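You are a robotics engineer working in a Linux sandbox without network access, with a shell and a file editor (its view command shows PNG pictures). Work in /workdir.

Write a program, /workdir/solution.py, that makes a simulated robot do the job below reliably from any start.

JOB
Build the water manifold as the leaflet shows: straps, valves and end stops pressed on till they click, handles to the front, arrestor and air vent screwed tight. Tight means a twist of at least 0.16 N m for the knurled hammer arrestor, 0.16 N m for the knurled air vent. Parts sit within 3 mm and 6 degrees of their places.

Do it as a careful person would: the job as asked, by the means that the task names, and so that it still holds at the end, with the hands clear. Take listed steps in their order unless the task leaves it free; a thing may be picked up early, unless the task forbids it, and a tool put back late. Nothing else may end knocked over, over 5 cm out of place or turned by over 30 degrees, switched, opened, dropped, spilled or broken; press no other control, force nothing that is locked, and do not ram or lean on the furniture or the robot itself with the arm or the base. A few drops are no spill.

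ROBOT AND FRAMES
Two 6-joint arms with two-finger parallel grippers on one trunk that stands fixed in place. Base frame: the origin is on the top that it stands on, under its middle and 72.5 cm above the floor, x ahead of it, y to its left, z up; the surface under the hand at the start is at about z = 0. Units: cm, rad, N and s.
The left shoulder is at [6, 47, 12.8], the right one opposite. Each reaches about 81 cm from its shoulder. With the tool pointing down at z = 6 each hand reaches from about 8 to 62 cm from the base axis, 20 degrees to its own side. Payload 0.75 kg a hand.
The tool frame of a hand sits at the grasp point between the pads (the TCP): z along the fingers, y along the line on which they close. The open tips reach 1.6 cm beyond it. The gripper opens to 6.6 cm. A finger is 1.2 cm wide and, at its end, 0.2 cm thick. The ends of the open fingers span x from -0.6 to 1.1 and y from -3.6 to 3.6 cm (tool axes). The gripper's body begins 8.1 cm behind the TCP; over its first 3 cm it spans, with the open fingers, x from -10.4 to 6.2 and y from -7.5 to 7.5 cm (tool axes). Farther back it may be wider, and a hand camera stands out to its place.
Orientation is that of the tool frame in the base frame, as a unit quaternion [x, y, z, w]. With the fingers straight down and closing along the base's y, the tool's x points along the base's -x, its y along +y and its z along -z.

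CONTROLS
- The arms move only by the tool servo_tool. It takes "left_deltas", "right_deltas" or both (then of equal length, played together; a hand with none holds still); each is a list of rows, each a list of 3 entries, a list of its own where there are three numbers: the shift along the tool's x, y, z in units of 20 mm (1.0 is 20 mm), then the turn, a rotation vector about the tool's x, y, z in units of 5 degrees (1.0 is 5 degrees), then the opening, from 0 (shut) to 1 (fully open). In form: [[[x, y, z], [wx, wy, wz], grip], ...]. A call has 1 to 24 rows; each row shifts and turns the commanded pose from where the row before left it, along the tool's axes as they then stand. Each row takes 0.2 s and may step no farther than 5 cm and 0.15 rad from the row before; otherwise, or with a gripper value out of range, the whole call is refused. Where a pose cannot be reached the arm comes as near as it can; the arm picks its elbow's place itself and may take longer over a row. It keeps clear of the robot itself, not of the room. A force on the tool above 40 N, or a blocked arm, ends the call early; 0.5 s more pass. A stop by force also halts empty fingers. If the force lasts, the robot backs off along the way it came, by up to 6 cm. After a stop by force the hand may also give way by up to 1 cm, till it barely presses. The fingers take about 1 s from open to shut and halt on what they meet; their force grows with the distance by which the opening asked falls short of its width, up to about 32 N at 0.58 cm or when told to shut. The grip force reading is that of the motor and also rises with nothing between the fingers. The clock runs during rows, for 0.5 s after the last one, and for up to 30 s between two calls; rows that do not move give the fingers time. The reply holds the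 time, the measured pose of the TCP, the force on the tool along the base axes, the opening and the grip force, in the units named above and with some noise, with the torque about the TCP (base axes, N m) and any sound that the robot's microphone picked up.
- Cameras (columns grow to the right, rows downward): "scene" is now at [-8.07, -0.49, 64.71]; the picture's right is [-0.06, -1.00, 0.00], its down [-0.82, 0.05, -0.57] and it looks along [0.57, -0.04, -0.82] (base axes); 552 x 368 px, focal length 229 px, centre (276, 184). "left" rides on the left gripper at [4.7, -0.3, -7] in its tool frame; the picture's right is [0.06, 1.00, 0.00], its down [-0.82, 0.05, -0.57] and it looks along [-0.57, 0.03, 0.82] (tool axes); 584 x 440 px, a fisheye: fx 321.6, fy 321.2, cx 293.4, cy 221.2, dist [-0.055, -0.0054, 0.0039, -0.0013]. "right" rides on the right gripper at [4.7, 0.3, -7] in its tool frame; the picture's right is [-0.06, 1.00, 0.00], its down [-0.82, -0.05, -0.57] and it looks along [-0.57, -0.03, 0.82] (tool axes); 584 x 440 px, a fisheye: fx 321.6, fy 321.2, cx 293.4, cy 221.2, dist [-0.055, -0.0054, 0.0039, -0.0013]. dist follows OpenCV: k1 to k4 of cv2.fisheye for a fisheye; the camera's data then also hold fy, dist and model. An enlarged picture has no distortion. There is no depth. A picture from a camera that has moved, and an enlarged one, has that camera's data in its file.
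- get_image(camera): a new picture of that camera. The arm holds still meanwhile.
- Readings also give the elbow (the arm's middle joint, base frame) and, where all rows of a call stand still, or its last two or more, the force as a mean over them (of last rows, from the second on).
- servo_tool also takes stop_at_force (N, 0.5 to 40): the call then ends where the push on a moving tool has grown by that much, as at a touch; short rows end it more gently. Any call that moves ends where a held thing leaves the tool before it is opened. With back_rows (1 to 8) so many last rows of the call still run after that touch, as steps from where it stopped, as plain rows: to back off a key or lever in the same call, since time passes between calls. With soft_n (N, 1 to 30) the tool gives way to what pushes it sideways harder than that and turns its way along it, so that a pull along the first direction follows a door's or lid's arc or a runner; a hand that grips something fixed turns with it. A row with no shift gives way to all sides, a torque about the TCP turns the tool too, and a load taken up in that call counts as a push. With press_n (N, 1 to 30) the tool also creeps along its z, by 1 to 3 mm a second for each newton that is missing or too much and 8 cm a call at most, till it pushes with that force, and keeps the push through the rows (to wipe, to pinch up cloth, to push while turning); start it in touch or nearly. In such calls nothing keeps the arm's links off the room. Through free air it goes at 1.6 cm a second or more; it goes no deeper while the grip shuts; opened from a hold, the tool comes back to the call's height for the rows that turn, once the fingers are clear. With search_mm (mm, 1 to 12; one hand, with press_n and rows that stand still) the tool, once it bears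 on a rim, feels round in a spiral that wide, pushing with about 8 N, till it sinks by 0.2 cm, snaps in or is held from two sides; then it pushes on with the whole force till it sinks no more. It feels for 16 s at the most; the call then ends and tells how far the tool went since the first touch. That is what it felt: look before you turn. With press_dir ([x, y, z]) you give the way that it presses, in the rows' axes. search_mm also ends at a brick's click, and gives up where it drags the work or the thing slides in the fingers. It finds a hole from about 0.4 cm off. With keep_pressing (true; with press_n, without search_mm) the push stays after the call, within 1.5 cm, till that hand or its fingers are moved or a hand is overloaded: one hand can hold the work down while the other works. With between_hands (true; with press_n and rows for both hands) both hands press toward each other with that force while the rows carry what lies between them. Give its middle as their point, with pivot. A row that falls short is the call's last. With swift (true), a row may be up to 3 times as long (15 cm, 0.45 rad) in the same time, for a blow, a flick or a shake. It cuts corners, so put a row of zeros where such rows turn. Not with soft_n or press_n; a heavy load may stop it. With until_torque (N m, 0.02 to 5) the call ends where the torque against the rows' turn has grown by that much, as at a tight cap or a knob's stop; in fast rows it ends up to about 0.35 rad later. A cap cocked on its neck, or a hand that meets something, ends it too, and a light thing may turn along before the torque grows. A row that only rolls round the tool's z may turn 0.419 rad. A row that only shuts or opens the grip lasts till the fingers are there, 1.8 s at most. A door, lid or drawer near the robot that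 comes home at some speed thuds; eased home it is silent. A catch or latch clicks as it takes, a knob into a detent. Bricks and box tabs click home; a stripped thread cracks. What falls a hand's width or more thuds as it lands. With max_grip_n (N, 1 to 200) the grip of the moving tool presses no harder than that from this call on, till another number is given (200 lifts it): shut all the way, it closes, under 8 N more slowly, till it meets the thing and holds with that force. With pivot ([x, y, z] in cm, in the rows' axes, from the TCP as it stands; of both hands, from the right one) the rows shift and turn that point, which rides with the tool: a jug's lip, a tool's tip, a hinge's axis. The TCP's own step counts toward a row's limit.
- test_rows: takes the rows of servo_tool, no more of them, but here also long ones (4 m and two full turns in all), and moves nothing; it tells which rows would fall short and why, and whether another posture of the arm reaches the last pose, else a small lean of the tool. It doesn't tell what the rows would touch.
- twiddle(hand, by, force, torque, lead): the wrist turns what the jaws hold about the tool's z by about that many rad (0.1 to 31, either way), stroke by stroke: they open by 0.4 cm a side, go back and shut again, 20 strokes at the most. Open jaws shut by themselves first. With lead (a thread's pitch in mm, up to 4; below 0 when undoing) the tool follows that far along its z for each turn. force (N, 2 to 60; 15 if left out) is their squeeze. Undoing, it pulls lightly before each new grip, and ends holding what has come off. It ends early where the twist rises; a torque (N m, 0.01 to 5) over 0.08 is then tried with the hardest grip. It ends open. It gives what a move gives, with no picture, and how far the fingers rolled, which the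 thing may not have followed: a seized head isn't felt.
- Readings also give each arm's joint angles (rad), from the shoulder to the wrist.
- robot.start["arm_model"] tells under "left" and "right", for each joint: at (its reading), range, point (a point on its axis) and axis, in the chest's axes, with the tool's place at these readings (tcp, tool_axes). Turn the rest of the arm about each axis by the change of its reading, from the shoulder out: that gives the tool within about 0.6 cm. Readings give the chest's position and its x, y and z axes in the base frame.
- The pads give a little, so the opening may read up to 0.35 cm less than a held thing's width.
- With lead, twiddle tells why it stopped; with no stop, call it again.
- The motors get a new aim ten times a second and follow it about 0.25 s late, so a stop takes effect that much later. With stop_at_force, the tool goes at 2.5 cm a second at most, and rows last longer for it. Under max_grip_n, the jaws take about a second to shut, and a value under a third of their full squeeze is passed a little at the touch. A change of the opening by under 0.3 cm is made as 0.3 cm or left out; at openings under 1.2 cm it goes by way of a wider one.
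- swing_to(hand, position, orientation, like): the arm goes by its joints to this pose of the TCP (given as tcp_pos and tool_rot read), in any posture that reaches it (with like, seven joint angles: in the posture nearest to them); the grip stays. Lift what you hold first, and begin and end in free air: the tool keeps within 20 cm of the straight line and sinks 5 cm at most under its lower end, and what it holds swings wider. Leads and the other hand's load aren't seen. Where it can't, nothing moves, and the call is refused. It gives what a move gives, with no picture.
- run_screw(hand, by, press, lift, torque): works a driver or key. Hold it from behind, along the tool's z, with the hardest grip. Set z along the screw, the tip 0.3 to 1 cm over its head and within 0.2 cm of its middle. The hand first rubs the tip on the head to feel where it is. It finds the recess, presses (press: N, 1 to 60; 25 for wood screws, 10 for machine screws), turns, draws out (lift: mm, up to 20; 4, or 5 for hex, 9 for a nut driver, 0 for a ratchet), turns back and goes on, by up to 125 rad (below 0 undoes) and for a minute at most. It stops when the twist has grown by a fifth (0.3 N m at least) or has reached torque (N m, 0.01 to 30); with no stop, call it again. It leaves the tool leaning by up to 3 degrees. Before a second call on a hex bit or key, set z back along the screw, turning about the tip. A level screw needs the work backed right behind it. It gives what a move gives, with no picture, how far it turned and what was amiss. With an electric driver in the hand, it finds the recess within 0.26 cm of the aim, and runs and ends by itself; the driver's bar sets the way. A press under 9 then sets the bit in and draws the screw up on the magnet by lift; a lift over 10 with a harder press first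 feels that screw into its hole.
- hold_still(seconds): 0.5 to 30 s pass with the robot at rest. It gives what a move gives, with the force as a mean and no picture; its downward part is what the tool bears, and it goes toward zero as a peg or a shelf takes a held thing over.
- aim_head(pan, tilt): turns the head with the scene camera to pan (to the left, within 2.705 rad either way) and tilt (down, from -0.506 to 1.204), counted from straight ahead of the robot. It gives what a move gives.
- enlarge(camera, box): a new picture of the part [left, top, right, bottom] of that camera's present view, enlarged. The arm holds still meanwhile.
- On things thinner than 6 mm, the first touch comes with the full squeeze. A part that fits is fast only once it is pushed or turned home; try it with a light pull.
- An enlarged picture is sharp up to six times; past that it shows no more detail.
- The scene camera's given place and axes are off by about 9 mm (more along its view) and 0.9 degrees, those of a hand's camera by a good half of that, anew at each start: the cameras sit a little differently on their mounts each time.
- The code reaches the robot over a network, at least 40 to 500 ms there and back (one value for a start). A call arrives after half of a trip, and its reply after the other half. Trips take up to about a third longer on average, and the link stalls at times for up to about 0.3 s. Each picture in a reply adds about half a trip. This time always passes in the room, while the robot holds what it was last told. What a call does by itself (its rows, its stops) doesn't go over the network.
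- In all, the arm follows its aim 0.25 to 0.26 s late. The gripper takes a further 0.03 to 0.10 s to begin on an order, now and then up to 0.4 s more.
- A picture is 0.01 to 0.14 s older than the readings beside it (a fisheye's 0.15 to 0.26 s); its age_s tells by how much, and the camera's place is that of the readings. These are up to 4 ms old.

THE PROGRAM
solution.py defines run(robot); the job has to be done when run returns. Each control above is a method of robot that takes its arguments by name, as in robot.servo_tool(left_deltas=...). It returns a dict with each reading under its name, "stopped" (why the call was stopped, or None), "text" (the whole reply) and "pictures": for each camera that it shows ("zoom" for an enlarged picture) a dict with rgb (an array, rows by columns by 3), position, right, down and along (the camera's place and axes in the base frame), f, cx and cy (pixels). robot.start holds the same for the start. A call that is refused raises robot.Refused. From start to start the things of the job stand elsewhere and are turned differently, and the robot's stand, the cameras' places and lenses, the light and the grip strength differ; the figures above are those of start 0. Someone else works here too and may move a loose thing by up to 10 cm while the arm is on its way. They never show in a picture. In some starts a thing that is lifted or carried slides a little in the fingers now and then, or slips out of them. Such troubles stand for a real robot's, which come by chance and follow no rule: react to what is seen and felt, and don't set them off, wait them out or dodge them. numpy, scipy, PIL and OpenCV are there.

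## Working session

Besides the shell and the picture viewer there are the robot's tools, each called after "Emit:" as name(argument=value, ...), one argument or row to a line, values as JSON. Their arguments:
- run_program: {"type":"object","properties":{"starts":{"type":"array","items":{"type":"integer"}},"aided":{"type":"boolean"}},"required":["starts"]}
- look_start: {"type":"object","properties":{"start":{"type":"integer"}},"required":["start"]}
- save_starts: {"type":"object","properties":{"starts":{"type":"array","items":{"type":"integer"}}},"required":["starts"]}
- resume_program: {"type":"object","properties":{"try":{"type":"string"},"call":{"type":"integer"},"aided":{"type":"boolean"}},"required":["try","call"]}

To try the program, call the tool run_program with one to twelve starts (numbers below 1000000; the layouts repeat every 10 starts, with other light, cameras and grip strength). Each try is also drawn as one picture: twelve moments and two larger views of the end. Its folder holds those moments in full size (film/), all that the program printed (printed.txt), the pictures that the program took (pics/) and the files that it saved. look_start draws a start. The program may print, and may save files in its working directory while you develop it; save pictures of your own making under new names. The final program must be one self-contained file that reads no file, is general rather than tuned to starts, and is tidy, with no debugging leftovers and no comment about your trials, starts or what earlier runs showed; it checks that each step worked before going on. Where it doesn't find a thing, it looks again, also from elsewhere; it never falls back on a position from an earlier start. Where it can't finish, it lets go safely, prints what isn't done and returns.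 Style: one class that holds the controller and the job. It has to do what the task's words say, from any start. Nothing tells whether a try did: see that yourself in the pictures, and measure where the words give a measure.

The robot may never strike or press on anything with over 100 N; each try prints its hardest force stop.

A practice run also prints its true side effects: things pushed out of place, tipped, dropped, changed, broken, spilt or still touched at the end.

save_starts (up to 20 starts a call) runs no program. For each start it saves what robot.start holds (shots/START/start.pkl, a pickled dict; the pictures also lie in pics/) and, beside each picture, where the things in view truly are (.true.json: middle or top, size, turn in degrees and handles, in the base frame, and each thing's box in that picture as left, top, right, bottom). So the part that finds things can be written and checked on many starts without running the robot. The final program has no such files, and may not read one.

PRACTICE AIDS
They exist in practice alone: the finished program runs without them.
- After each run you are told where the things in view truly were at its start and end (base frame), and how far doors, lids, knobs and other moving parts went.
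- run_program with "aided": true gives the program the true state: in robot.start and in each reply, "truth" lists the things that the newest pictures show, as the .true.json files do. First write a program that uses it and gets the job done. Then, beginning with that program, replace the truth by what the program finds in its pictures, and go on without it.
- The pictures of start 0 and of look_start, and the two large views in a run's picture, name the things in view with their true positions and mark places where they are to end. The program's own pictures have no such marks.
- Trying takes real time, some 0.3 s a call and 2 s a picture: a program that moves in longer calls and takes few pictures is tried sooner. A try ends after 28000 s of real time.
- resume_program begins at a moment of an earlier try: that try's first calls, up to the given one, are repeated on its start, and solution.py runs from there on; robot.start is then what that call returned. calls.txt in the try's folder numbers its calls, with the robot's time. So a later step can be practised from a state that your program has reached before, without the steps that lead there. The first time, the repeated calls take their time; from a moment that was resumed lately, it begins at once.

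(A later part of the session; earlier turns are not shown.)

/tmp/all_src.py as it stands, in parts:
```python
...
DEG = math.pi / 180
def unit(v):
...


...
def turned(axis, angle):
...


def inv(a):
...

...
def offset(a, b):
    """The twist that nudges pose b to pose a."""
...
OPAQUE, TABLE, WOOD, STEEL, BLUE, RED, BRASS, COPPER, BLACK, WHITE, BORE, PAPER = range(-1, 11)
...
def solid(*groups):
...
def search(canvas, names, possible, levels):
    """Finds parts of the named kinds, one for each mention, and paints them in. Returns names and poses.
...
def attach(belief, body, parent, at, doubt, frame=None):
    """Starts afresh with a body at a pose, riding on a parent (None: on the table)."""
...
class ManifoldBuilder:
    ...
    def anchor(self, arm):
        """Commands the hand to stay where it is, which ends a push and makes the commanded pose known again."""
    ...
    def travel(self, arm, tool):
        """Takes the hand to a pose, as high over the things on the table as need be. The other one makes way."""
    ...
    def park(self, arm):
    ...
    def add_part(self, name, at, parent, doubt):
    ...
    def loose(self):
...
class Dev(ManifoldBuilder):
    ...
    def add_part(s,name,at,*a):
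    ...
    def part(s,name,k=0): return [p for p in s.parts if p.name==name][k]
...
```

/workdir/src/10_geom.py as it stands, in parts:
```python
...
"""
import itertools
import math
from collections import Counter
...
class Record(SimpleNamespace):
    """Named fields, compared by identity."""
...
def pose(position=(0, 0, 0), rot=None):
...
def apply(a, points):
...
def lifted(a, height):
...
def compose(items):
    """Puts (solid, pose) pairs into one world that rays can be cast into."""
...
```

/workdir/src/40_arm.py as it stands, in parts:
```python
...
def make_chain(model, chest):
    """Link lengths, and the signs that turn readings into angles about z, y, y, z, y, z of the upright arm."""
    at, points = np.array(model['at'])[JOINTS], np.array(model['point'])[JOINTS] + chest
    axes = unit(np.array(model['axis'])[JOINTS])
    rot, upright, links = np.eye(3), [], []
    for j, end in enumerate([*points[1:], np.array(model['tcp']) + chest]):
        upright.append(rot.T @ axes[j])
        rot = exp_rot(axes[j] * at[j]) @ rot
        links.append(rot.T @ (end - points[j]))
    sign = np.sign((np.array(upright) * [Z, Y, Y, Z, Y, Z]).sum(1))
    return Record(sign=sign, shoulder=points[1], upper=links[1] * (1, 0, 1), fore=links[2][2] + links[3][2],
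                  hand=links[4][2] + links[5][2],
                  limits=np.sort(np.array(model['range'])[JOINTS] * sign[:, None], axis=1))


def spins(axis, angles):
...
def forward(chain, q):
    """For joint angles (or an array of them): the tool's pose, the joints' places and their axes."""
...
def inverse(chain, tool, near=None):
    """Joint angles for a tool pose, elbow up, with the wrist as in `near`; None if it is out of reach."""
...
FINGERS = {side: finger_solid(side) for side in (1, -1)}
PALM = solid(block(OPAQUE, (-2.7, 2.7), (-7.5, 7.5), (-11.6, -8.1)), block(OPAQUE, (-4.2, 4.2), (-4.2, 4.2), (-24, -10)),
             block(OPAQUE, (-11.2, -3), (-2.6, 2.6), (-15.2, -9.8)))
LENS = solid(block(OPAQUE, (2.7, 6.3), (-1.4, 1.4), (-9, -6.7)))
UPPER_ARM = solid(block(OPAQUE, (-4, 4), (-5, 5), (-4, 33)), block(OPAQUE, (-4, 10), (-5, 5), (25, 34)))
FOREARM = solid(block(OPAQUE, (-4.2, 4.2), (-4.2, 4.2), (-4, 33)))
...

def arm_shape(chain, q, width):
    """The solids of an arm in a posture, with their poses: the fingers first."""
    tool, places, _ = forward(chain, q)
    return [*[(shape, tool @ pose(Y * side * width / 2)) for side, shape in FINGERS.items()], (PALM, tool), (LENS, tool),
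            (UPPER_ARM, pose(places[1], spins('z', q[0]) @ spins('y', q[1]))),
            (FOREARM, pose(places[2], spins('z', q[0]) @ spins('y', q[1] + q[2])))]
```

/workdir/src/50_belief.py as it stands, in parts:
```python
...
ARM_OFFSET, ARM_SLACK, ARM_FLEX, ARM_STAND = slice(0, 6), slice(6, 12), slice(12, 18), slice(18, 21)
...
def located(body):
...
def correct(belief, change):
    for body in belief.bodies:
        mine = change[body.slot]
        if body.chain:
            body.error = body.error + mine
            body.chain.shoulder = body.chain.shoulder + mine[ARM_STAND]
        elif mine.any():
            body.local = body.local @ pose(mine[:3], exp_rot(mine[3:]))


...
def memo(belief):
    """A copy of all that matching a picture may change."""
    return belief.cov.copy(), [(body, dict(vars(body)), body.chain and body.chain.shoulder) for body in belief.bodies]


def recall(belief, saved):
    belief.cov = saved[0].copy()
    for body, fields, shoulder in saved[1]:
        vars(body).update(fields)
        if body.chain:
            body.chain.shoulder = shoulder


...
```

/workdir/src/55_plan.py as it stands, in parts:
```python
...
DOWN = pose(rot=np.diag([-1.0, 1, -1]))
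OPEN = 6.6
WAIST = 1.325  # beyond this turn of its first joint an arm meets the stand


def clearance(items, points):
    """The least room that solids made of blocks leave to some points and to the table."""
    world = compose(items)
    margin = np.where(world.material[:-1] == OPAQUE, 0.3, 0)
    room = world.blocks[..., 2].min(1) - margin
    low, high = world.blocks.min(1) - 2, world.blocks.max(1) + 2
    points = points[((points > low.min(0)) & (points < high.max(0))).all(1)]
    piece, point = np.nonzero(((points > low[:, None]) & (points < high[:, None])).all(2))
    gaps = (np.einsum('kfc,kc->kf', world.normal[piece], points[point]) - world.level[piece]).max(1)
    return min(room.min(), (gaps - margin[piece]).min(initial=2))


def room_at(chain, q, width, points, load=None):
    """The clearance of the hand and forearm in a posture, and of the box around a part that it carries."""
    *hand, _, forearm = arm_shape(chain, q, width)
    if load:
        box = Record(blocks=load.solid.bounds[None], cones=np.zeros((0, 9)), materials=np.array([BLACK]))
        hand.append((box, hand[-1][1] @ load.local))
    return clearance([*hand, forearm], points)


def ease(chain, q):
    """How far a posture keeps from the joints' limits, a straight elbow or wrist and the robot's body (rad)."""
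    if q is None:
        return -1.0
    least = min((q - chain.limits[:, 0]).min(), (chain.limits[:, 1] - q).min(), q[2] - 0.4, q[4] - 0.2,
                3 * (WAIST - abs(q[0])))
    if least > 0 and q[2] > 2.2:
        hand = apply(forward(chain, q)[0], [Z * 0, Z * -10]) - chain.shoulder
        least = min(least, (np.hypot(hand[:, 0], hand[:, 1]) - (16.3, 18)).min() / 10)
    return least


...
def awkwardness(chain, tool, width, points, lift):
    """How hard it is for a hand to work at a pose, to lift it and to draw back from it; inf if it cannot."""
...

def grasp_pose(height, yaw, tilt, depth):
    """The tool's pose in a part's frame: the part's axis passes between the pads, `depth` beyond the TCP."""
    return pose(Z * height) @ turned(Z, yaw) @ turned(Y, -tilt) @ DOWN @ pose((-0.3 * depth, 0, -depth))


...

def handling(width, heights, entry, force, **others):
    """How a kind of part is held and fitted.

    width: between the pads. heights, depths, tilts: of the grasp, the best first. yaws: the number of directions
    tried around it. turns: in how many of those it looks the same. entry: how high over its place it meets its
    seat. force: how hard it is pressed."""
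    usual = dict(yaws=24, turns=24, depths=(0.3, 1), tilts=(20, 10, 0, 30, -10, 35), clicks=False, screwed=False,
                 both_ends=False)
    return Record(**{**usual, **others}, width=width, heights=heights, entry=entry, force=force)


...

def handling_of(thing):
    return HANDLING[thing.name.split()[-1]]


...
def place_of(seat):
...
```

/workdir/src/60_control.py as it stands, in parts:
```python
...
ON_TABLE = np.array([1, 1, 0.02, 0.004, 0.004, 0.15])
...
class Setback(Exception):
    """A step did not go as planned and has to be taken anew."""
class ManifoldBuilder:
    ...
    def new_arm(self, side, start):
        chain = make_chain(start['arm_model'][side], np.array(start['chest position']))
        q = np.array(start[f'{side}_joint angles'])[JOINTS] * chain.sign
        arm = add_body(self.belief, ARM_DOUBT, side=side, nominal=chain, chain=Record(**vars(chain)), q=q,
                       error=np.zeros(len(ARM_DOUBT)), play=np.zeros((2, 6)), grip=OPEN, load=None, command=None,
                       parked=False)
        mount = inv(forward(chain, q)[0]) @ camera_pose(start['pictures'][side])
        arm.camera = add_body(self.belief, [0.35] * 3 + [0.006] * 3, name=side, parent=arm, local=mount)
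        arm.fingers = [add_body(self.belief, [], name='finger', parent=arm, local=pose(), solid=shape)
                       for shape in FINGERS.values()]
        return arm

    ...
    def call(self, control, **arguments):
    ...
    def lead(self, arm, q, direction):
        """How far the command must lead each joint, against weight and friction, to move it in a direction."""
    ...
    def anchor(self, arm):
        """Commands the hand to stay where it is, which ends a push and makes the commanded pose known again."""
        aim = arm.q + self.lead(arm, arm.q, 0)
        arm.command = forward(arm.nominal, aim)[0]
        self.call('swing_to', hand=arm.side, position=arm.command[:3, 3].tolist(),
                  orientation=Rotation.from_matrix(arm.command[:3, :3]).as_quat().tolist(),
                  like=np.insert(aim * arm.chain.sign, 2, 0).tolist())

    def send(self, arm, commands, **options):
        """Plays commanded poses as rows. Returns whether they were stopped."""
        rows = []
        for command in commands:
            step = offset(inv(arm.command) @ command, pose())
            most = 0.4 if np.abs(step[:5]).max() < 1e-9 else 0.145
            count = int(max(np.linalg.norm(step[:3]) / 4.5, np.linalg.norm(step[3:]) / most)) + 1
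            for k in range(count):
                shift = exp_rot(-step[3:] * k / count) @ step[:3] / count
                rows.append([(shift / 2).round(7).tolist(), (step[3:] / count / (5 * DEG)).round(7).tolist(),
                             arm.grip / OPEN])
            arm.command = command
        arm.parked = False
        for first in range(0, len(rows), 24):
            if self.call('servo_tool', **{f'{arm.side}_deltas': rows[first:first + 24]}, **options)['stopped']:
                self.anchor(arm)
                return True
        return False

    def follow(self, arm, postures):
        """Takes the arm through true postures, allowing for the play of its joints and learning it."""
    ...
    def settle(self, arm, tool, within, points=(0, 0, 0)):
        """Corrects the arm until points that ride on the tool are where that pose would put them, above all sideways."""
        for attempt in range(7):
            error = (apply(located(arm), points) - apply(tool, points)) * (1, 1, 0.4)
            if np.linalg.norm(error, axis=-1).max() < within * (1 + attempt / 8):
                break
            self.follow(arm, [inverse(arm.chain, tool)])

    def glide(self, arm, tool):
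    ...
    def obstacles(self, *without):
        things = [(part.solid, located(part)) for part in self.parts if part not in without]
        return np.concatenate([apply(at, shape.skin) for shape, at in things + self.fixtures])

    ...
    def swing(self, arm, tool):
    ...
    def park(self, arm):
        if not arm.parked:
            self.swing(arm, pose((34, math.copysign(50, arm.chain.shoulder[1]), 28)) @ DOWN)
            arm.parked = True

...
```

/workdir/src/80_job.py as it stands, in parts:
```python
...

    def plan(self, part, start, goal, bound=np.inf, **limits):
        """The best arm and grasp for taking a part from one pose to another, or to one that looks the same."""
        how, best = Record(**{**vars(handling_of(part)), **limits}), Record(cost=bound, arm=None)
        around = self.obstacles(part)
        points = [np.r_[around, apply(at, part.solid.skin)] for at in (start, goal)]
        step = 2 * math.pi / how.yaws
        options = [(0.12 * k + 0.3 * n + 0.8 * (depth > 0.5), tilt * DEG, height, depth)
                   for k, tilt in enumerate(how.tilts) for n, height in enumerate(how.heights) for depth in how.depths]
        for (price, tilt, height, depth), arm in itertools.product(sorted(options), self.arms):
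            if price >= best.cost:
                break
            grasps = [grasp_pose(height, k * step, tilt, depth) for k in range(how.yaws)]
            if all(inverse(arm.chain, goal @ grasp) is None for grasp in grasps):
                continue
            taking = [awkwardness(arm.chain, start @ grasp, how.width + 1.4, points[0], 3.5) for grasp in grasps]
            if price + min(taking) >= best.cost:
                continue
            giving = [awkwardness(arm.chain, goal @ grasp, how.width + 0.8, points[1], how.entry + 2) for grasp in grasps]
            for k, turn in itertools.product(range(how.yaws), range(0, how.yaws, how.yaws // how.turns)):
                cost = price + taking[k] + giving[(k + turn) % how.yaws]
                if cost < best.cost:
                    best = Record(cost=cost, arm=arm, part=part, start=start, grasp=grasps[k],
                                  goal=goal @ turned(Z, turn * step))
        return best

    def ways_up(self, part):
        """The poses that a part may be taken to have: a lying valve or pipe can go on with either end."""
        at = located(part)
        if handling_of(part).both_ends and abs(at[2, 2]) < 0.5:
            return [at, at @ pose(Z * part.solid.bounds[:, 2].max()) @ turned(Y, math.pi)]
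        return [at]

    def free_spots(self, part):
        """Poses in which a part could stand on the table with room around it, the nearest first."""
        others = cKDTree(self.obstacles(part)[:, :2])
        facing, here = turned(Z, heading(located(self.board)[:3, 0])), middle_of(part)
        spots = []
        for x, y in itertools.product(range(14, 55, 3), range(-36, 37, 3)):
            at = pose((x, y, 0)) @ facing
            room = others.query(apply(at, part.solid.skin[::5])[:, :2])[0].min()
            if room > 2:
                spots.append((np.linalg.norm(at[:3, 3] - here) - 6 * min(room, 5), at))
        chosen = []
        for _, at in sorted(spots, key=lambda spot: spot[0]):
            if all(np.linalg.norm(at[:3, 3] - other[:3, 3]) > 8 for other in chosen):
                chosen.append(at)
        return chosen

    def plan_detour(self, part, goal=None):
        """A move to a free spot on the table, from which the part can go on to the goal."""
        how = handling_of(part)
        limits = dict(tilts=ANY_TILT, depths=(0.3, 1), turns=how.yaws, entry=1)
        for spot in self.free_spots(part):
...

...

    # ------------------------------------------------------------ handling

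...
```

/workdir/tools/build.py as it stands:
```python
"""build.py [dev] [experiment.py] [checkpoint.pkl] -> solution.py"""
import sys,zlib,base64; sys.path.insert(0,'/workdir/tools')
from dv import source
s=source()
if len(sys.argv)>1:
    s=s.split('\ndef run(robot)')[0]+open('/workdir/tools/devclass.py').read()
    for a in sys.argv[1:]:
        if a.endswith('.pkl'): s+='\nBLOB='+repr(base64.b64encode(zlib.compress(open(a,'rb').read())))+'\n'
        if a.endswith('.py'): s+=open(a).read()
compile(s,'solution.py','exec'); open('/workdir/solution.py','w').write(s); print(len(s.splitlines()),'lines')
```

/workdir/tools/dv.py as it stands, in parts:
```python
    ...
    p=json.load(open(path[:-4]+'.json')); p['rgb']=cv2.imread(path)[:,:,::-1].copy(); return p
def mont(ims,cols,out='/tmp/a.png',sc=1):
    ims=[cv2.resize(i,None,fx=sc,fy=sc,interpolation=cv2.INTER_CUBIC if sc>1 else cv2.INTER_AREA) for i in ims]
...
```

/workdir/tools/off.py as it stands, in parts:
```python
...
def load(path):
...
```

```bash
cd /workdir && python - <<'E'
import json,glob
for k in range(10):
    d=json.load(open(glob.glob(f'/workdir/shots/{k}/pics/*scene.true.json')[0]))
    print(k,[(t['name'][:14],t['centre'],t.get('yaw'),t.get('tilt')) for t in d['things'] if 'centre' in t and (t.get('tilt') or 'board' in t['name'] or 'base' in t['name'])])
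print([t for t in d['things'] if not any(w in t['name'] for w in ('pipe','valve','bar','stop','strap','vent','arres'))])
print([t for t in d['things'] if t.get('tilt')])
E
tail -60 runs/024_start0/log.txt | cut -c1-220
```

```text
0 []
1 [('blue shut-off ', [15.3, 27.4, 1.2], -42.0, 90)]
2 [('blue shut-off ', [10.6, 18.6, 1.2], -75.0, 90)]
3 [('blue shut-off ', [11.3, 19.2, 1.2], -27.0, 90)]
4 [('blue shut-off ', [14.2, 22.3, 1.2], -17.0, 90)]
5 []
6 [('blue shut-off ', [20.9, 18.1, 1.2], -57.0, 90)]
7 [('knurled hammer', [31.8, -30.2, 1.5], -101.0, 92)]
8 [('blue shut-off ', [9.4, 7.5, 1.2], -90.0, 90)]
9 [('blue shut-off ', [7.7, 31.1, 1.2], -132.0, 90)]
[]
[{'name': 'blue shut-off valve', 'centre': [7.7, 31.1, 1.2], 'size': [2.7, 4.0, 6.2], 'yaw': -132.0, 'tilt': 90, 'foot_top_z': [-0.7, 3.0], 'box': [146, 205, 172, 229]}]
[221 379s]   tighten 0.33 T 0.51 True
[225 383s]   look board 550/0.73  | poor 
[225 383s] DONE arrestor misfit 0.12 [0.00 -0.03 0.10 0.17 0.09 0.00] 105/0.72
[225 383s] FILL 7 blue valve
[225 383s] PICK blue valve [32.98 24.66 3.00] left cost 0.97 tilt 20 h 5.6
[228 399s]   look blue_valve 112/0.81  | poor 
[230 402s]   look blue_valve 177/0.74  | poor rack:19/0.32
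[230 402s]   settled 0 [-0.06 0.01 -0.05 0.23 -0.19 -0.67]
[233 407s]   look  load 173/0.66  | poor board:76/0.48
[233 407s]   in hand [-0.07 -0.13 -0.09 0.23 -0.22 -1.23] w 2.63 grip 31.6
[235 411s]   look board 403/0.65 load 166/0.69  | poor 
[237 415s]   look board 404/0.63 load 162/0.65  | poor vent:40/0.43
[238 418s]   settled 1 [-0.07 -0.02 -0.13 -0.21 -0.04 -0.10]
[240 421s]   press 10  went [0.07 -0.02 -1.91 -0.43 -0.28 -0.08] over 0.48 F [-0.8, -1.1, 11.0] w 2.63
[241 422s]   > servo_tool  heard: snap snap
[241 422s]   press 26  went [0.20 -0.08 -0.41 -1.63 -1.07 0.41] over  F [-5.1, 4.4, 18.7] w 2.68
[245 427s]   look board 534/0.64  | poor vent:51/0.49
[245 427s] DONE blue valve misfit 0.16 [0.02 0.01 0.15 0.19 -0.14 0.72] 108/0.71
[245 427s] FILL 8 blue valve
[245 427s] PICK blue valve [25.62 27.41 3.00] left cost 0.83 tilt 20 h 5.6
[247 437s]   look blue_valve 109/0.78  | poor board:80/0.49
[249 440s]   look blue_valve 178/0.74  | poor board:32/0.49
[250 442s]   settled 1 [0.01 -0.09 0.10 -0.31 -0.12 0.12]
[253 446s]   look  load 177/0.70  | poor board:67/0.45
[253 446s]   in hand [-0.04 -0.08 0.08 -0.07 -0.10 -0.04] w 2.63 grip 31.6
[255 450s]   look board 478/0.68 load 163/0.72  | poor 
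[257 454s]   look board 418/0.67 load 155/0.70  | poor 
[258 457s]   settled 1 [0.04 0.07 -0.07 0.04 0.15 0.07]
[260 460s]   press 10  went [0.02 -0.04 -1.89 -0.32 -0.62 -0.31] over 0.26 F [-2.2, 1.5, 11.1] w 2.63
[261 462s]   > servo_tool  heard: snap snap
[261 462s]   press 26  went [0.25 -0.12 -0.25 -1.40 -1.23 -0.04] over  F [-4.3, 7.2, 23.5] w 2.65
[265 466s]   look board 571/0.68  | poor 
[265 466s] DONE blue valve misfit 0.15 [0.01 0.02 0.14 0.12 -0.12 -0.08] 101/0.74
[265 466s] FILL 9 blue valve
[265 466s] PICK blue valve [19.93 20.77 3.00] left cost 0.85 tilt 20 h 5.6
[267 474s]   look blue_valve 111/0.77  | poor 
[269 478s]   look blue_valve 174/0.74  | poor 
[270 480s]   settled 1 [-0.03 -0.03 0.01 -0.15 0.05 -0.08]
[273 484s]   look  load 176/0.68  | poor 
[273 484s]   in hand [-0.02 -0.06 0.02 0.12 -0.10 0.10] w 2.63 grip 32.5
[275 488s]   look board 474/0.70 load 164/0.70  | poor 
[277 491s]   look board 407/0.71 load 159/0.72  | poor 
[280 496s]   settled 3 [-0.02 -0.04 0.19 -0.47 0.14 -0.00]
[282 499s]   press 10  went [0.22 -0.17 -2.14 -0.57 -0.73 -0.22] over 0.08 F [0.2, 1.4, 10.6] w 2.63
[283 501s]   > servo_tool  heard: snap snap
[283 501s]   press 26  went [0.28 -0.05 -0.27 -1.33 -1.38 0.06] over  F [-4.4, 7.2, 22.6] w 2.63
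[287 505s]   look board 580/0.72  | poor 
[287 505s] DONE blue valve misfit 0.13 [0.03 0.01 0.12 0.14 -0.11 -0.19] 104/0.75
[287 505s] FILL 10 blue valve
[287 505s] PICK blue valve [16.64 26.36 3.00] left cost 0.86 tilt 20 h 5.6
[288 512s]   > servo_tool  left hand out of reach, approached as far as the arm can: row 9 (row 9: the arm would meet the robot's body; short by 3.2 cm and 0.035 rad) 
[289 512s]   look blue_valve 103/0.75  | poor 
[291 516s]   look blue_valve 164/0.70  | poor 
[298 523s]   settled 7 [0.69 -2.70 2.12 -2.55 -1.55 -5.76]
[299 525s] SETBACK the grip missed the blue valve
[300 525s] SETBACK in recover swing_to was refused: it found no way there; nothing moved
[301 525s] SETBACK in recover swing_to was refused: it found no way there; nothing moved
[302 525s] SETBACK in recover swing_to was refused: it found no way there; nothing moved
[303 525s] SETBACK in recover swing_to was refused: it found no way there; nothing moved
[304 525s] SETBACK in recover swing_to was refused: it found no way there; nothing moved
```

```bash
cd /workdir && python - <<'E'
import json,glob,collections
for k in range(10):
    c=collections.Counter()
    for f in sorted(glob.glob(f'/workdir/shots/{k}/pics/*.true.json')):
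        d=json.load(open(f)); cc=collections.Counter(t['name'] for t in d['things']); c|=cc
    print(k,dict(c))
print(list(d.keys()))
E
cat runs/024_start0/printed.txt | cut -c1-1500 | tail -30; ls runs/024_start0 | head -30
```

```text
0 {'blue manifold bar': 1, 'blue pex pipe': 4, 'red manifold bar': 1, 'red pex pipe': 2, 'blue shut-off valve': 4, 'knurled hammer arrestor': 1, 'red shut-off valve': 2, 'brass end stop': 1}
1 {'blue manifold bar': 1, 'blue pex pipe': 4, 'red manifold bar': 1, 'red pex pipe': 2, 'blue shut-off valve': 4, 'knurled hammer arrestor': 1, 'red shut-off valve': 2, 'brass end stop': 1}
2 {'blue manifold bar': 1, 'blue pex pipe': 4, 'red manifold bar': 1, 'red pex pipe': 2, 'blue shut-off valve': 4, 'knurled hammer arrestor': 1, 'red shut-off valve': 2, 'brass end stop': 1}
3 {'blue manifold bar': 1, 'blue pex pipe': 4, 'red manifold bar': 1, 'red pex pipe': 2, 'blue shut-off valve': 4, 'knurled hammer arrestor': 1, 'red shut-off valve': 2, 'brass end stop': 1}
4 {'blue manifold bar': 1, 'blue pex pipe': 4, 'red manifold bar': 1, 'red pex pipe': 2, 'blue shut-off valve': 4, 'knurled hammer arrestor': 1, 'red shut-off valve': 2, 'brass end stop': 1}
5 {'blue manifold bar': 1, 'blue pex pipe': 4, 'red manifold bar': 1, 'red pex pipe': 2, 'blue shut-off valve': 4, 'knurled hammer arrestor': 1, 'red shut-off valve': 2, 'brass end stop': 1}
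6 {'blue manifold bar': 1, 'blue pex pipe': 4, 'red manifold bar': 1, 'red pex pipe': 2, 'blue shut-off valve': 4, 'knurled hammer arrestor': 1, 'red shut-off valve': 2, 'brass end stop': 1}
7 {'blue manifold bar': 1, 'blue pex pipe': 4, 'red manifold bar': 1, 'red pex pipe': 2, 'blue shut-off valve': 4, 'knurled hammer arrestor': 1, 'red shut-off valve': 2, 'brass end stop': 1}
8 {'blue manifold bar': 1, 'blue pex pipe': 4, 'red manifold bar': 1, 'red pex pipe': 2, 'blue shut-off valve': 4, 'knurled hammer arrestor': 1, 'red shut-off valve': 2, 'brass end stop': 1}
9 {'blue manifold bar': 1, 'blue pex pipe': 4, 'red manifold bar': 1, 'red pex pipe': 2, 'blue shut-off valve': 4, 'knurled hammer arrestor': 1, 'red shut-off valve': 2, 'brass end stop': 1}
['time_s', 'things']
strap: the strap is not where it was thought to be
blue valve: the grip missed the blue valve
blue valve: swing_to was refused: it found no way there; nothing moved
blue valve: swing_to was refused: it found no way there; nothing moved
blue valve: swing_to was refused: it found no way there; nothing moved
blue valve: swing_to was refused: it found no way there; nothing moved
blue valve: swing_to was refused: it found no way there; nothing moved
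left hand: swing_to was refused: it found no way there; nothing moved
Not done: blue valve, red valve, red valve, end stop, end stop, blue pipe, blue pipe, blue pipe, blue pipe, red pipe, red pipe
calls.txt
cp_01_19.pkl
cp_02_45.pkl
cp_03_68.pkl
cp_04_88.pkl
cp_05_119.pkl
cp_06_172.pkl
cp_07_225.pkl
cp_08_245.pkl
cp_09_265.pkl
cp_10_287.pkl
film
film.png
log.txt
ov_0010_scene.jpg
ov_0021_right.jpg
ov_0023_right.jpg
ov_0029_right.jpg
ov_0031_right.jpg
ov_0033_right.jpg
ov_0045_right.jpg
ov_0048_left.jpg
ov_0050_left.jpg
ov_0054_left.jpg
ov_0056_left.jpg
ov_0058_left.jpg
ov_0068_left.jpg
ov_0071_right.jpg
ov_0073_right.jpg
ov_0076_right.jpg
```

```bash
cd /workdir && cp -r src /tmp/src_bak1 && python - <<'E'
import re
def sub(path,old,new,count=1):
    s=open(path).read(); assert s.count(old)>=1,(path,old); open(path,'w').write(s.replace(old,new,count))
# --- limits as read
sub('src/40_arm.py',"""                  hand=links[4][2] + links[5][2],
""","""                  hand=links[4][2] + links[5][2], zero=np.zeros(6),
""")
sub('src/50_belief.py',"""            body.chain.shoulder = body.chain.shoulder + mine[ARM_STAND]
""","""            body.chain = Record(**{**vars(body.chain), 'shoulder': body.chain.shoulder + mine[ARM_STAND],
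                                   'zero': body.error[ARM_OFFSET]})
""")
sub('src/50_belief.py',"""    return belief.cov.copy(), [(body, dict(vars(body)), body.chain and body.chain.shoulder) for body in belief.bodies]""",
"""    return belief.cov.copy(), [(body, dict(vars(body))) for body in belief.bodies]""")
sub('src/50_belief.py',"""    for body, fields, shoulder in saved[1]:
        vars(body).update(fields)
        if body.chain:
            body.chain.shoulder = shoulder
""","""    for body, fields in saved[1]:
        vars(body).update(fields)
""")
sub('src/60_control.py',"nominal=chain, chain=Record(**vars(chain)), q=q,","nominal=chain, chain=chain, q=q,")
sub('src/55_plan.py',"""    least = min((q - chain.limits[:, 0]).min(), (chain.limits[:, 1] - q).min(), q[2] - 0.4, q[4] - 0.2,
                3 * (WAIST - abs(q[0])))
    if least > 0 and q[2] > 2.2:
        hand = apply(forward(chain, q)[0], [Z * 0, Z * -10]) - chain.shoulder
""","""    both = np.array([q, q - chain.zero])
    least = min((both - chain.limits[:, 0]).min(), (chain.limits[:, 1] - both).min(), q[2] - 0.4, q[4] - 0.2,
                3 * (WAIST - abs(both[1, 0])))
    if least > 0 and q[2] > 2.1:
        hand = apply(forward(chain, both[1])[0], [Z * 0, Z * -10]) - chain.shoulder
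""")
sub('src/55_plan.py',"WAIST = 1.325  # beyond this turn of its first joint an arm meets the stand","WAIST = 1.325  # when its first joint reads more than this, an arm meets the stand")
# --- anchor / send / settle
sub('src/60_control.py',"""        aim = arm.q + self.lead(arm, arm.q, 0)
        arm.command = forward(arm.nominal, aim)[0]
        self.call('swing_to', hand=arm.side, position=arm.command[:3, 3].tolist(),
                  orientation=Rotation.from_matrix(arm.command[:3, :3]).as_quat().tolist(),
                  like=np.insert(aim * arm.chain.sign, 2, 0).tolist())
""","""        here, home = arm.q + self.lead(arm, arm.q, 0), inverse(arm.nominal, parking(arm.nominal))
        for share in (0, 0.004, 0.015, 0.04, 0.1):
            aim = here + share * (home - here)
            arm.command = forward(arm.nominal, aim)[0]
            with contextlib.suppress(Setback):
                self.call('swing_to', hand=arm.side, position=arm.command[:3, 3].tolist(),
                          orientation=Rotation.from_matrix(arm.command[:3, :3]).as_quat().tolist(),
                          like=np.insert(aim * arm.chain.sign, 2, 0).tolist())
                return
        raise Setback(f'the {arm.side} arm is stuck')
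""")
sub('src/10_geom.py',"import itertools\n","import contextlib\nimport itertools\n")
sub('src/60_control.py',"""            if self.call('servo_tool', **{f'{arm.side}_deltas': rows[first:first + 24]}, **options)['stopped']:
""","""            reply = self.call('servo_tool', **{f'{arm.side}_deltas': rows[first:first + 24]}, **options)
            if reply['stopped'] or 'out of reach' in reply['text']:
""")
sub('src/60_control.py',"""        for attempt in range(7):
            error = (apply(located(arm), points) - apply(tool, points)) * (1, 1, 0.4)
            if np.linalg.norm(error, axis=-1).max() < within * (1 + attempt / 8):
                break
            self.follow(arm, [inverse(arm.chain, tool)])
""","""        for attempt in range(9):
            error = (apply(located(arm), points) - apply(tool, points)) * (1, 1, 0.4)
            if np.linalg.norm(error, axis=-1).max() < (within * (1 + attempt / 8) if attempt < 7 else 0.35):
                return
            self.follow(arm, [inverse(arm.chain, tool)])
        raise Setback('the hand does not get to its place')
""")
sub('src/60_control.py',"self.swing(arm, pose((34, math.copysign(50, arm.chain.shoulder[1]), 28)) @ DOWN)","self.swing(arm, parking(arm.chain))")
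sub('src/55_plan.py',"""def clearance(items""","""def parking(chain):
    return pose((34, math.copysign(50, chain.shoulder[1]), 28)) @ DOWN


def clearance(items""")
E
python - <<'E'
import sys; sys.path.insert(0,'/workdir/tools')
from off import *
s=load('/workdir/runs/024_start0/cp_10_287.pkl')
for a in s.arms:
    a.chain.zero=a.error[:6]; a.nominal.zero=np.zeros(6); print(a.error[:6]*100)
a=s.arms[0]; p=s.loose()[0]; pts=s.obstacles(p)
g=grasp_pose(4.4,0,0.3,0.3); t=pose((30,20,0))@g
import timeit
q=inverse(a.chain,t)
for n,f in dict(inverse=lambda:inverse(a.chain,t),ease=lambda:ease(a.chain,q),room=lambda:room_at(a.chain,q,4,pts),shape=lambda:arm_shape(a.chain,q,4),comp=lambda:compose(arm_shape(a.chain,q,4)),awk=lambda:awkwardness(a.chain,lifted(t,10),4,pts,3)).items():
    print(n,timeit.timeit(f,number=200)/200*1000,'ms')
print(len(pts))
E
```

```text
[ 0.23 -0.1  -0.13 -4.15 -1.58 -0.72]
[-0.96  0.03 -0.5   1.28  1.12 -4.81]
inverse 0.022313999998004874 ms
ease 0.057789439997577574 ms
room 1.9136571700073546 ms
shape 0.0742709400037711 ms
comp 0.28693117999864626 ms
awk 4.989157774998603 ms
28664
```

```bash
cd /workdir && python - <<'E'
def sub(path,old,new,count=1):
    s=open(path).read(); assert s.count(old)>=1,(path,old); open(path,'w').write(s.replace(old,new,count))
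def between(path,a,b,new):
    s=open(path).read(); i=s.index(a); j=s.index(b,i); open(path,'w').write(s[:i]+new+s[j:])
between('src/55_plan.py','def clearance(items','def room_at(','''def within(points, low, high):
    """For each box, given by two corners, which of the points lie in it."""
    inside = True
    for k in range(3):
        inside = inside & (points[:, k] > low[..., k, None]) & (points[:, k] < high[..., k, None])
    return inside


def clearance(items, points, floor=0):
    """The least room that solids made of blocks leave to some points and to the table."""
    world = compose(items)
    margin = np.where(world.material[:-1] == OPAQUE, 0.3, 0)
    room = world.blocks[..., 2].min(1) - margin - floor
    low, high = world.blocks.min(1) - 2, world.blocks.max(1) + 2
    points = points[within(points, low.min(0), high.max(0))]
    piece, point = np.nonzero(within(points, low, high))
    gaps = (np.einsum('kfc,kc->kf', world.normal[piece], points[point]) - world.level[piece]).max(1)
    return min(room.min(), (gaps - margin[piece]).min(initial=2))


''')
between('src/40_arm.py','def arm_shape(','\0' if False else 'def arm_shape(','')
s=open('src/40_arm.py').read(); i=s.index('def arm_shape(')
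open('src/40_arm.py','w').write(s[:i]+'''def hand_shape(tool, width):
    """The solids of a hand, with their poses."""
    return [*[(shape, tool @ pose(Y * side * width / 2)) for side, shape in FINGERS.items()], (PALM, tool), (LENS, tool)]


def arm_shape(chain, q, width):
    tool, places, _ = forward(chain, q)
    return [*hand_shape(tool, width), (UPPER_ARM, pose(places[1], spins('z', q[0]) @ spins('y', q[1]))),
            (FOREARM, pose(places[2], spins('z', q[0]) @ spins('y', q[1] + q[2])))]
''')
between('src/55_plan.py','def handling(','def handling_of','''def handling(holds, entry, force, **others):
    """How a kind of part is held and fitted.

    holds: the heights at which it can be gripped, each with its width there and the number of directions around it.
    These, the depths and the tilts of the grasp come with the best first. turns: in how many headings it looks the
    same. entry: how high over its place it meets its seat. force: how hard it is pressed."""
    usual = dict(turns=24, depths=(0.3, 1), tilts=(20, 10, 0, 30, -10, 35), clicks=False, screwed=False,
                 both_ends=False, slim=True)
    return Record(**{**usual, **others}, holds=holds, entry=entry, force=force)


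def round_holds(width, *heights):
    return [(height, width, 24) for height in heights]


ANY_TILT = (20, 10, 30, 0, 40, -10, 50, -20, -30, 55, -45, 60, -50)
HANDLING = {
    'bar': handling([(2.1, 2.56, 2), (3.9, 1.54, 24)], 1.2, 6, turns=1, tilts=(0, 10, 20, -10, 30, -20, 40), slim=False),
    'strap': handling([(1.5, 2.38, 2)], 1.3, 26, turns=2, tilts=(10, 0, 20, -10, 30, -20), clicks=True, slim=False),
    'vent': handling(round_holds(3.56, 4.6, 5.3), 1.3, 6, tilts=(0,), depths=(0,), screwed=True),
    'arrestor': handling(round_holds(2.66, 7.5, 6), 1.3, 6, tilts=(0,), depths=(0,), screwed=True),
    'valve': handling(round_holds(2.68, 4.4, 5.3), 2.2, 26, turns=1, clicks=True, both_ends=True),
    'stop': handling(round_holds(2.66, 1.8, 2.4), 2.2, 26, clicks=True),
    'pipe': handling(round_holds(1.54, 5.5, 7, 8), 2.2, 12, tilts=ANY_TILT[:10], both_ends=True)}


''')
sub('src/55_plan.py',"""def grasp_pose(""","""def spun(shape, at, turns):
    \"\"\"A solid's pose in several evenly spaced headings.\"\"\"
    middle = apply(at, Z * shape.bounds[:, 2].mean())
    return [pose(middle) @ turned(Z, 2 * math.pi * k / turns) @ pose(-middle) @ at for k in range(turns)]


def grasp_pose(""")
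between('src/80_job.py','    def plan(self','    def ways_up','''    def grasps(self, part, starts, **limits):
        """Yields the ways in which a hand can take a part from some poses, in the order of the grasp's price."""
        how, around = Record(**{**vars(handling_of(part)), **limits}), self.obstacles(part)
        options = sorted((0.12 * k + 0.3 * n + 0.8 * (depth > 0.5) + 1.5 * (hold[1] < how.holds[0][1]), tilt, hold, depth)
                         for k, tilt in enumerate(how.tilts) for n, hold in enumerate(how.holds) for depth in how.depths)
        for price, tilt, (height, width, yaws), depth in options:
            for k in range(yaws):
                grasp = grasp_pose(height, 2 * math.pi * k / yaws, tilt * DEG, depth)
                room = clearance(hand_shape(grasp, width + 0.8), part.solid.skin, -np.inf)
                for start, arm in itertools.product(starts, self.arms) if room > 0.15 else ():
                    cost = price + max(0.4 - room, 0) + awkwardness(arm.chain, start @ grasp, width + 1.4, around, 3.5)
                    if cost < np.inf:
                        yield Record(price=price, cost=cost, arm=arm, part=part, start=start, grasp=grasp,
                                     height=height, width=width)

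    def plan(self, part, grasps, goals, entry, bound=np.inf):
        """The best of the grasps, with the best of the goals to take the part to; None if there is no such move."""
        best, around, known = None, self.obstacles(part), {}
        for move in itertools.takewhile(lambda move: move.price < bound, grasps):
            for goal in goals if move.cost < bound else ():
                tool = goal @ move.grasp
                key = (move.arm, *np.round(tool[:3].ravel(), 2))
                if key not in known:
                    known[key] = awkwardness(move.arm.chain, tool, move.width + 0.8, around, entry + 2)
                if move.cost + known[key] < bound:
                    bound = move.cost + known[key]
                    best = Record(**{**vars(move), 'cost': bound}, goal=goal)
        return best

    def plan_fitting(self, part, starts, place, bound=np.inf):
        how = handling_of(part)
        return self.plan(part, self.grasps(part, starts), spun(part.solid, place, how.turns), how.entry, bound)

    def can_reach(self, part, place):
        return any(self.grasps(part, [place]))

''')
between('src/80_job.py','    def plan_detour','    # ------------------------------------------------------------ handling','''    def plan_detour(self, part, place=None):
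        """A move that stands a part on a free spot of the table, from which it can go on to a place."""
        grasps = list(self.grasps(part, self.ways_up(part), tilts=ANY_TILT, depths=(0.3, 1)))
        for spot in self.free_spots(part)[:12] if grasps else ():
            goals = spun(part.solid, spot, 24 if handling_of(part).slim else 2)
            while move := self.plan(part, grasps, goals, 1):
                if place is None or self.plan_fitting(part, [move.goal], place):
                    return move
                goals = [at for at in goals if at[:3, 0] @ move.goal[:3, 0] < 0.5 and handling_of(part).turns < 3]
        return None

    def plan_shunt(self, part):
        """A move that lays a lying part where a hand can stand it up."""
        at, height = located(part), part.solid.bounds[:, 2].mean()
        holds = [(height, *handling_of(part).holds[0][1:])]
        grasps = list(self.grasps(part, [at], holds=holds, tilts=(90, 75, 105), depths=(0.5,))) if at[2, 2] < 0.5 else []
        for spot in self.free_spots(part, 9)[:6] if grasps else ():
            there = pose((spot[:3, 3] - apply(at, Z * height)) * (1, 1, 0)) @ at
            goals = [goal for goal in spun(part.solid, there, 8)
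                     if any(self.grasps(part, [goal], tilts=(55,), depths=(1,)))]
            if move := self.plan(part, grasps, goals, 1):
                return move
        return None

    def best_turn(self, arm, places, lift):
        """Of some places for its load, the one that a hand reaches best; or None."""
        around = self.obstacles(arm.load)
        costs = [awkwardness(arm.chain, at @ inv(arm.load.local), arm.width + 0.8, around, lift) for at in places]
        return places[np.argmin(costs)] if min(costs) < np.inf else None

''')
sub('src/80_job.py','def free_spots(self, part):','def free_spots(self, part, least=2):')
sub('src/80_job.py','            if room > 2:\n','            if room > least:\n')
E
cat > tools/offplan.py <<'E'
import sys; sys.path.insert(0,'/workdir/tools')
from off import *
z=float(os.environ.get('ZERO',0))
for k in map(int,sys.argv[1:]):
    s=load(f'/tmp/os/cp_L_{k}.pkl'); out=[]; t0=time.time()
    for a,sg in zip(s.arms,(1,-1)): a.chain.zero=np.array([sg*z,0,0,0,0,0])
    def show(m): return f"{m.arm.side[0]}{math.degrees(math.atan2(-m.grasp[2,0],-m.grasp[2,2])):.0f}{'s' if m.width<handling_of(m.part).holds[0][1] else ''}:{m.cost:.1f}"
    for seat in s.seats[1:]:
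        txt=seat.name.replace(' ','')[:6]
        for _ in range(4):
            parts=[p for p in s.loose() if p.name==seat.name]
            if not parts: txt+=' MISSING'; break
            m=None
            for p in parts: m=s.plan_fitting(p,s.ways_up(p),place_of(seat),m.cost if m else np.inf) or m
            if m: txt+=' '+show(m); break
            m=Record(part=parts[0])
            if not s.can_reach(parts[0],place_of(seat)): txt+=' UNREACHABLE'; break
            t1=time.time(); d=next(filter(None,itertools.chain((s.plan_detour(p,place_of(seat)) for p in parts),map(s.plan_shunt,parts))),None)
            if not d: txt+=f' NONE({time.time()-t1:.0f}s)'; break
            txt+=f' DETOUR({show(d)} {time.time()-t1:.0f}s to {d.goal[:2,3]})'; attach(s.belief,d.part,None,d.goal,ON_TABLE)
        seat.part=m.part if parts else s.add_part(seat.name,pose(),None,ON_TABLE)
        attach(s.belief,seat.part,seat.base.part,place_of(seat),ON_TABLE); out.append(txt)
    print(k,f'{time.time()-t0:.0f}s',' | '.join(out),flush=True)
E
sed -i 's/    return np.concatenate(\[apply(at, shape.skin) for shape, at in things + self.fixtures\])/    return np.asfortranarray(np.concatenate([apply(at, shape.skin) for shape, at in things + self.fixtures]))/' src/60_control.py
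export OMP_NUM_THREADS=1; (timeout 500 python tools/offplan.py 10 11 12 13 14 > /tmp/p1.txt 2>&1 &) ; timeout 500 python tools/offplan.py 15 16 17 18 19 > /tmp/p2.txt 2>&1; sleep 20; cat /tmp/p1.txt /tmp/p2.txt
```

```text
10 9s blueba r20:0.4 | redbar l10:0.2 | strap r10:1.0 | strap l10:0.9 | vent r-0:0.0 | arrest r-0:0.0 | blueva l20:0.3 | blueva l20:0.2 | blueva l10:0.2 | blueva l20:0.3 | redval l30:1.9 | redval r20:0.4 | endsto r20:0.4 | endsto r10:0.6 | bluepi l20:0.1 | bluepi l20:0.0 | bluepi l20:0.1 | bluepi l20:0.1 | redpip l20:0.0 | redpip l20:0.0
11 20s blueba r20:1.1 | redbar r-0:0.1 | strap r10:0.9 | strap l10:1.0 | vent NONE(2s) | arrest r-0:0.0 | blueva l30:1.6 | blueva l20:0.2 | blueva l20:0.3 | blueva DETOUR(l-50:3.4 2s to [17. 27.]) l-0:0.3 | redval r20:0.3 | redval r-0:0.3 | endsto r20:0.4 | endsto r10:0.6 | bluepi l30:0.6 | bluepi l20:0.0 | bluepi l20:0.0 | bluepi l20:0.0 | redpip l20:0.0 | redpip l20:0.0
12 16s blueba r-0:0.1 | redbar r20s:3.4 | strap DETOUR(l20:1.1 1s to [44.  0.]) r20:1.3 | strap NONE(0s) | vent r-0:0.0 | arrest r-0:0.0 | blueva l30:1.1 | blueva l20:0.1 | blueva l20:0.2 | blueva DETOUR(l50:3.1 1s to [14. 18.]) l20:0.2 | redval r20:0.4 | redval r-0:0.3 | endsto r20:0.4 | endsto r10:0.6 | bluepi l30:0.4 | bluepi l20:0.0 | bluepi l20:0.0 | bluepi l20:0.0 | redpip l20:0.0 | redpip l20:0.0
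13 17s blueba r10:0.3 | redbar r-0:0.1 | strap r10:1.0 | strap l10:1.0 | vent r-0:0.0 | arrest r-0:0.0 | blueva l30:1.2 | blueva l20:0.2 | blueva l20:0.3 | blueva DETOUR(l-50:3.7 2s to [14. 18.]) l20:0.2 | redval r20:0.3 | redval r20:1.1 | endsto r20:0.4 | endsto r10:0.6 | bluepi l30:0.4 | bluepi l20:0.0 | bluepi l20:0.0 | bluepi l20:0.0 | redpip l20:0.0 | redpip l20:0.0
14 15s blueba r-0:1.0 | redbar r-0:0.1 | strap r10:1.0 | strap l10:1.1 | vent r-0:0.0 | arrest r-0:0.0 | blueva l20:1.4 | blueva l20:0.6 | blueva NONE(2s) | blueva NONE(1s) | redval r20:0.5 | redval r20:1.3 | endsto r20:0.4 | endsto NONE(1s) | bluepi l30:0.4 | bluepi l20:0.0 | bluepi l20:0.0 | bluepi l20:0.0 | redpip l20:0.0 | redpip l20:0.0
15 15s blueba r20:1.2 | redbar l10:0.2 | strap DETOUR(l20:2.6 1s to [17.  3.]) r30:2.4 | strap l10:1.0 | vent MISSING | arrest r-0:0.0 | blueva l20:0.4 | blueva l10:0.2 | blueva l20:0.3 | blueva l20:0.9 | redval r30:1.9 | redval r10:0.6 | endsto r20:0.3 | endsto r20:0.6 | bluepi l20:0.1 | bluepi l20:0.0 | bluepi l20:0.1 | bluepi l20:0.1 | redpip l20:0.0 | redpip l20:0.0
16 18s blueba r-0:0.2 | redbar r-0:0.1 | strap r10:0.9 | strap l10:1.0 | vent r-0:0.0 | arrest r-0:0.0 | blueva l20:1.6 | blueva l20:0.7 | blueva l20:0.8 | blueva DETOUR(l-50:3.4 2s to [20. 21.]) l20:0.2 | redval r10:0.3 | redval r20:0.3 | endsto r20:0.4 | endsto r10:0.6 | bluepi l30:0.4 | bluepi l20:0.0 | bluepi l20:0.0 | bluepi l20:0.0 | redpip l20:0.0 | redpip l20:0.0
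17 21s blueba r-0:0.1 | redbar r20s:2.5 | strap r10:1.2 | strap l10:1.3 | vent UNREACHABLE | arrest DETOUR(r50:1.6 2s to [ 32. -30.]) r-0:0.0 | blueva l35:1.3 | blueva l20:0.5 | blueva l-0:0.5 | blueva l30:0.8 | redval r30:1.2 | redval r30:1.4 | endsto r20:0.9 | endsto r10:1.7 | bluepi l30:0.4 | bluepi l20:0.1 | bluepi l20:0.0 | bluepi l20:0.0 | redpip l20:0.6 | redpip l20:0.1
18 20s blueba r10:0.2 | redbar r-0:0.1 | strap r10:0.9 | strap l-0:1.0 | vent r-0:0.0 | arrest r-0:0.0 | blueva l20:1.0 | blueva l20:0.1 | blueva l10:0.3 | blueva NONE(2s) | redval r20:0.3 | redval r20:0.4 | endsto r20:0.4 | endsto r-0:0.6 | bluepi l30:0.4 | bluepi l20:0.0 | bluepi l20:0.0 | bluepi l20:0.0 | redpip l20:0.0 | redpip l20:0.0
19 21s blueba r-0:0.1 | redbar r20s:2.8 | strap r10:1.0 | strap l10:1.1 | vent UNREACHABLE | arrest r-0:0.0 | blueva l30:1.4 | blueva l10:0.4 | blueva DETOUR(l-50:4.2 2s to [14. 30.]) l20:0.5 | blueva MISSING | redval r35:2.5 | redval DETOUR(r50:2.8 1s to [ 14. -30.]) r30:0.9 | endsto r20:2.2 | endsto NONE(1s) | bluepi l30:0.5 | bluepi l20:0.1 | bluepi l20:0.1 | bluepi l20:0.0 | redpip l20:0.9 | redpip l30:0.5
```

```bash
cd /workdir && cat > exp/e13.py <<'E'
def run(robot):
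    s=Dev(robot); rng=np.random.default_rng(1); out=[]
    for arm in s.arms: s.anchor(arm); s.park(arm)
    arm=s.arms[0]; ch=arm.nominal
    s.travel(arm,pose((28,30,20))@turned(Y,20*DEG)@DOWN)
    k=0
    while k<420:
        az=rng.uniform(-1.65,-0.3); z=rng.uniform(1.5,7)
        rot=turned(Z,az+rng.uniform(-math.pi,math.pi))@turned(Y,rng.uniform(0,60)*DEG)@turned(Z,rng.choice([0,math.pi]))@DOWN
        d=np.array([math.cos(az),math.sin(az),0]); o=ch.shoulder*(1,1,0)+Z*z
        ps=[pose(o+d*r)@rot for r in 24-0.6*np.arange(23)]
        qs=[inverse(ch,p) for p in ps]
        ok=[q is not None and abs(q[0])<1.31 and min((q-ch.limits[:,0]).min(),(ch.limits[:,1]-q).min())>0.02 and q[4]>0.2 for q in qs]
        if not all(ok[:16]) or abs(qs[0][5])>2.6: continue
        q0=inverse(ch,arm.command); mid=forward(ch,(q0+qs[0])/2)[0]
        k+=1; rows=[]; cur=arm.command; g=float(rng.choice([0.45,0.7]))
        for t in [mid]+ps:
            st=offset(inv(cur)@t,pose()); rows.append([(st[:3]/2).tolist(),(st[3:]/(5*DEG)).tolist(),g]); cur=t
        try: txt=robot.test_rows(left_deltas=rows)['text']
        except robot.Refused as e: txt='REFUSED '+str(e)
        out.append((ps,ok,g,txt))
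    pickle.dump((out,ch),open('map.pkl','wb'))
E
python tools/build.py dev exp/e13.py
```

```text
1957 lines
```

Emit:
run_program(
  starts=[0],
)

```text
start 0: the program ran to its end; ended at 49 s after 425 calls; force stops 0; side effects: none; picture: runs/026_start0/film.png
truly, at the start (base frame, cm): blue manifold bar middle [51.1, -7.0, 2.4], turned -90.0 degrees; blue pex pipe middle [43.0, 32.7, 4.9], turned -90.0 degrees; blue pex pipe middle [48.0, 32.7, 4.9], turned -90.0 degrees; blue pex pipe middle [53.0, 32.8, 4.9], turned -90.0 degrees; blue pex pipe middle [43.0, 27.7, 4.9], turned -90.0 degrees; red manifold bar middle [44.5, 1.5, 2.4], turned -87.0 degrees; red pex pipe middle [48.0, 27.7, 4.9], turned -90.0 degrees; red pex pipe middle [53.0, 27.8, 4.9], turned -90.0 degrees; blue shut-off valve middle [19.9, 21.1, 3.1], turned -82.0 degrees; blue shut-off valve middle [25.6, 27.8, 3.1], turned -75.0 degrees; blue shut-off valve middle [16.6, 26.7, 3.1], turned -68.0 degrees; blue shut-off valve middle [32.9, 25.1, 3.1], turned -98.0 degrees; knurled hammer arrestor middle [41.7, -25.2, 5.4], turned -74.0 degrees; red shut-off valve middle [17.1, -17.0, 3.1], turned -81.0 degrees; red shut-off valve middle [23.1, -31.4, 3.1], turned -83.0 degrees; brass end stop middle [23.3, -24.1, 1.5], turned -93.0 degrees
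truly, at the end (base frame, cm): blue manifold bar middle [51.1, -7.0, 2.4], turned -90.0 degrees; blue pex pipe middle [43.0, 32.7, 4.9], turned -90.0 degrees; blue pex pipe middle [48.0, 32.7, 4.9], turned -90.0 degrees; blue pex pipe middle [53.0, 32.8, 4.9], turned -90.0 degrees; blue pex pipe middle [43.0, 27.7, 4.9], turned -90.0 degrees; red manifold bar middle [44.5, 1.5, 2.4], turned -87.0 degrees; red pex pipe middle [48.0, 27.7, 4.9], turned -90.0 degrees; red pex pipe middle [53.0, 27.8, 4.9], turned -90.0 degrees; blue shut-off valve middle [19.9, 21.1, 3.1], turned -82.0 degrees; blue shut-off valve middle [25.6, 27.8, 3.1], turned -75.0 degrees; blue shut-off valve middle [16.6, 26.7, 3.1], turned -68.0 degrees; blue shut-off valve middle [32.9, 25.1, 3.1], turned -98.0 degrees; knurled hammer arrestor middle [41.7, -25.2, 5.4], turned -74.0 degrees; red shut-off valve middle [17.1, -17.0, 3.1], turned -81.0 degrees; red shut-off valve middle [23.1, -31.4, 3.1], turned -83.0 degrees; brass end stop middle [23.3, -24.1, 1.5], turned -93.0 degrees
```

```bash
cd /workdir && cat > /tmp/m.py <<'E'
import sys; sys.path.insert(0,'tools')
from off import *
import re
out,ch=pickle.load(open('runs/026_start0/map.pkl','rb'))
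D=[]
for ps,ok,g,txt in out:
    m=re.search(r'row (\d+)',txt)
    if not m: D.append((ps[-1],g,False)); continue
    k=int(m.group(1))-2
    if 'body' not in txt.split(';')[0] or k<1: continue
    if not ok[k]: D.append((ps[k-1],g,False)); continue
    p=ps[k].copy(); p[:3,3]=(ps[k][:3,3]+ps[k-1][:3,3])/2; D.append((p,g,True))
print(len(D),sum(d[2] for d in D), Counter(re.sub(r'[-\d.]+,? ?','',o[3])[:90] for o in out))
pickle.dump((D,ch),open('/tmp/D.pkl','wb'))
import matplotlib; matplotlib.use('Agg'); import matplotlib.pyplot as plt
B=[d for d in D if d[2]]
P=np.array([d[0] for d in B]); rel=P[:,:3,3]-ch.shoulder*(1,1,0); r=np.hypot(rel[:,0],rel[:,1]); az=np.arctan2(rel[:,1],rel[:,0])
rad=unit(rel*(1,1,0)); lean=-(P[:,:3,2]*rad).sum(1); xo=(P[:,:3,0]*rad).sum(1); yo=np.abs((P[:,:3,1]*rad).sum(1))
f,a=plt.subplots(2,3,figsize=(15,9))
for ax,(x,c,n) in zip(a.ravel(),[(lean,xo,'lean/xo'),(lean,rel[:,2],'lean/z'),(lean,az,'lean/az'),(az,lean,'az/lean'),(lean,yo,'lean/yo'),(lean,np.array([d[1] for d in B]),'lean/g')]):
    plt.colorbar(ax.scatter(x,r,c=c,s=14,cmap='jet')); ax.set_title(n)
plt.tight_layout(); plt.savefig('/tmp/a.png',dpi=80)
E
python /tmp/m.py
```

```text
413 411 Counter({"left hand would fall short: row (row : the arm would meet the robot's body; short by cm an": 420})Traceback (most recent call last):
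  File "/tmp/m.py", line 15, in <module>
    import matplotlib; matplotlib.use('Agg'); import matplotlib.pyplot as plt
    ^^^^^^^^^^^^^^^^^
ModuleNotFoundError: No module named 'matplotlib'
```

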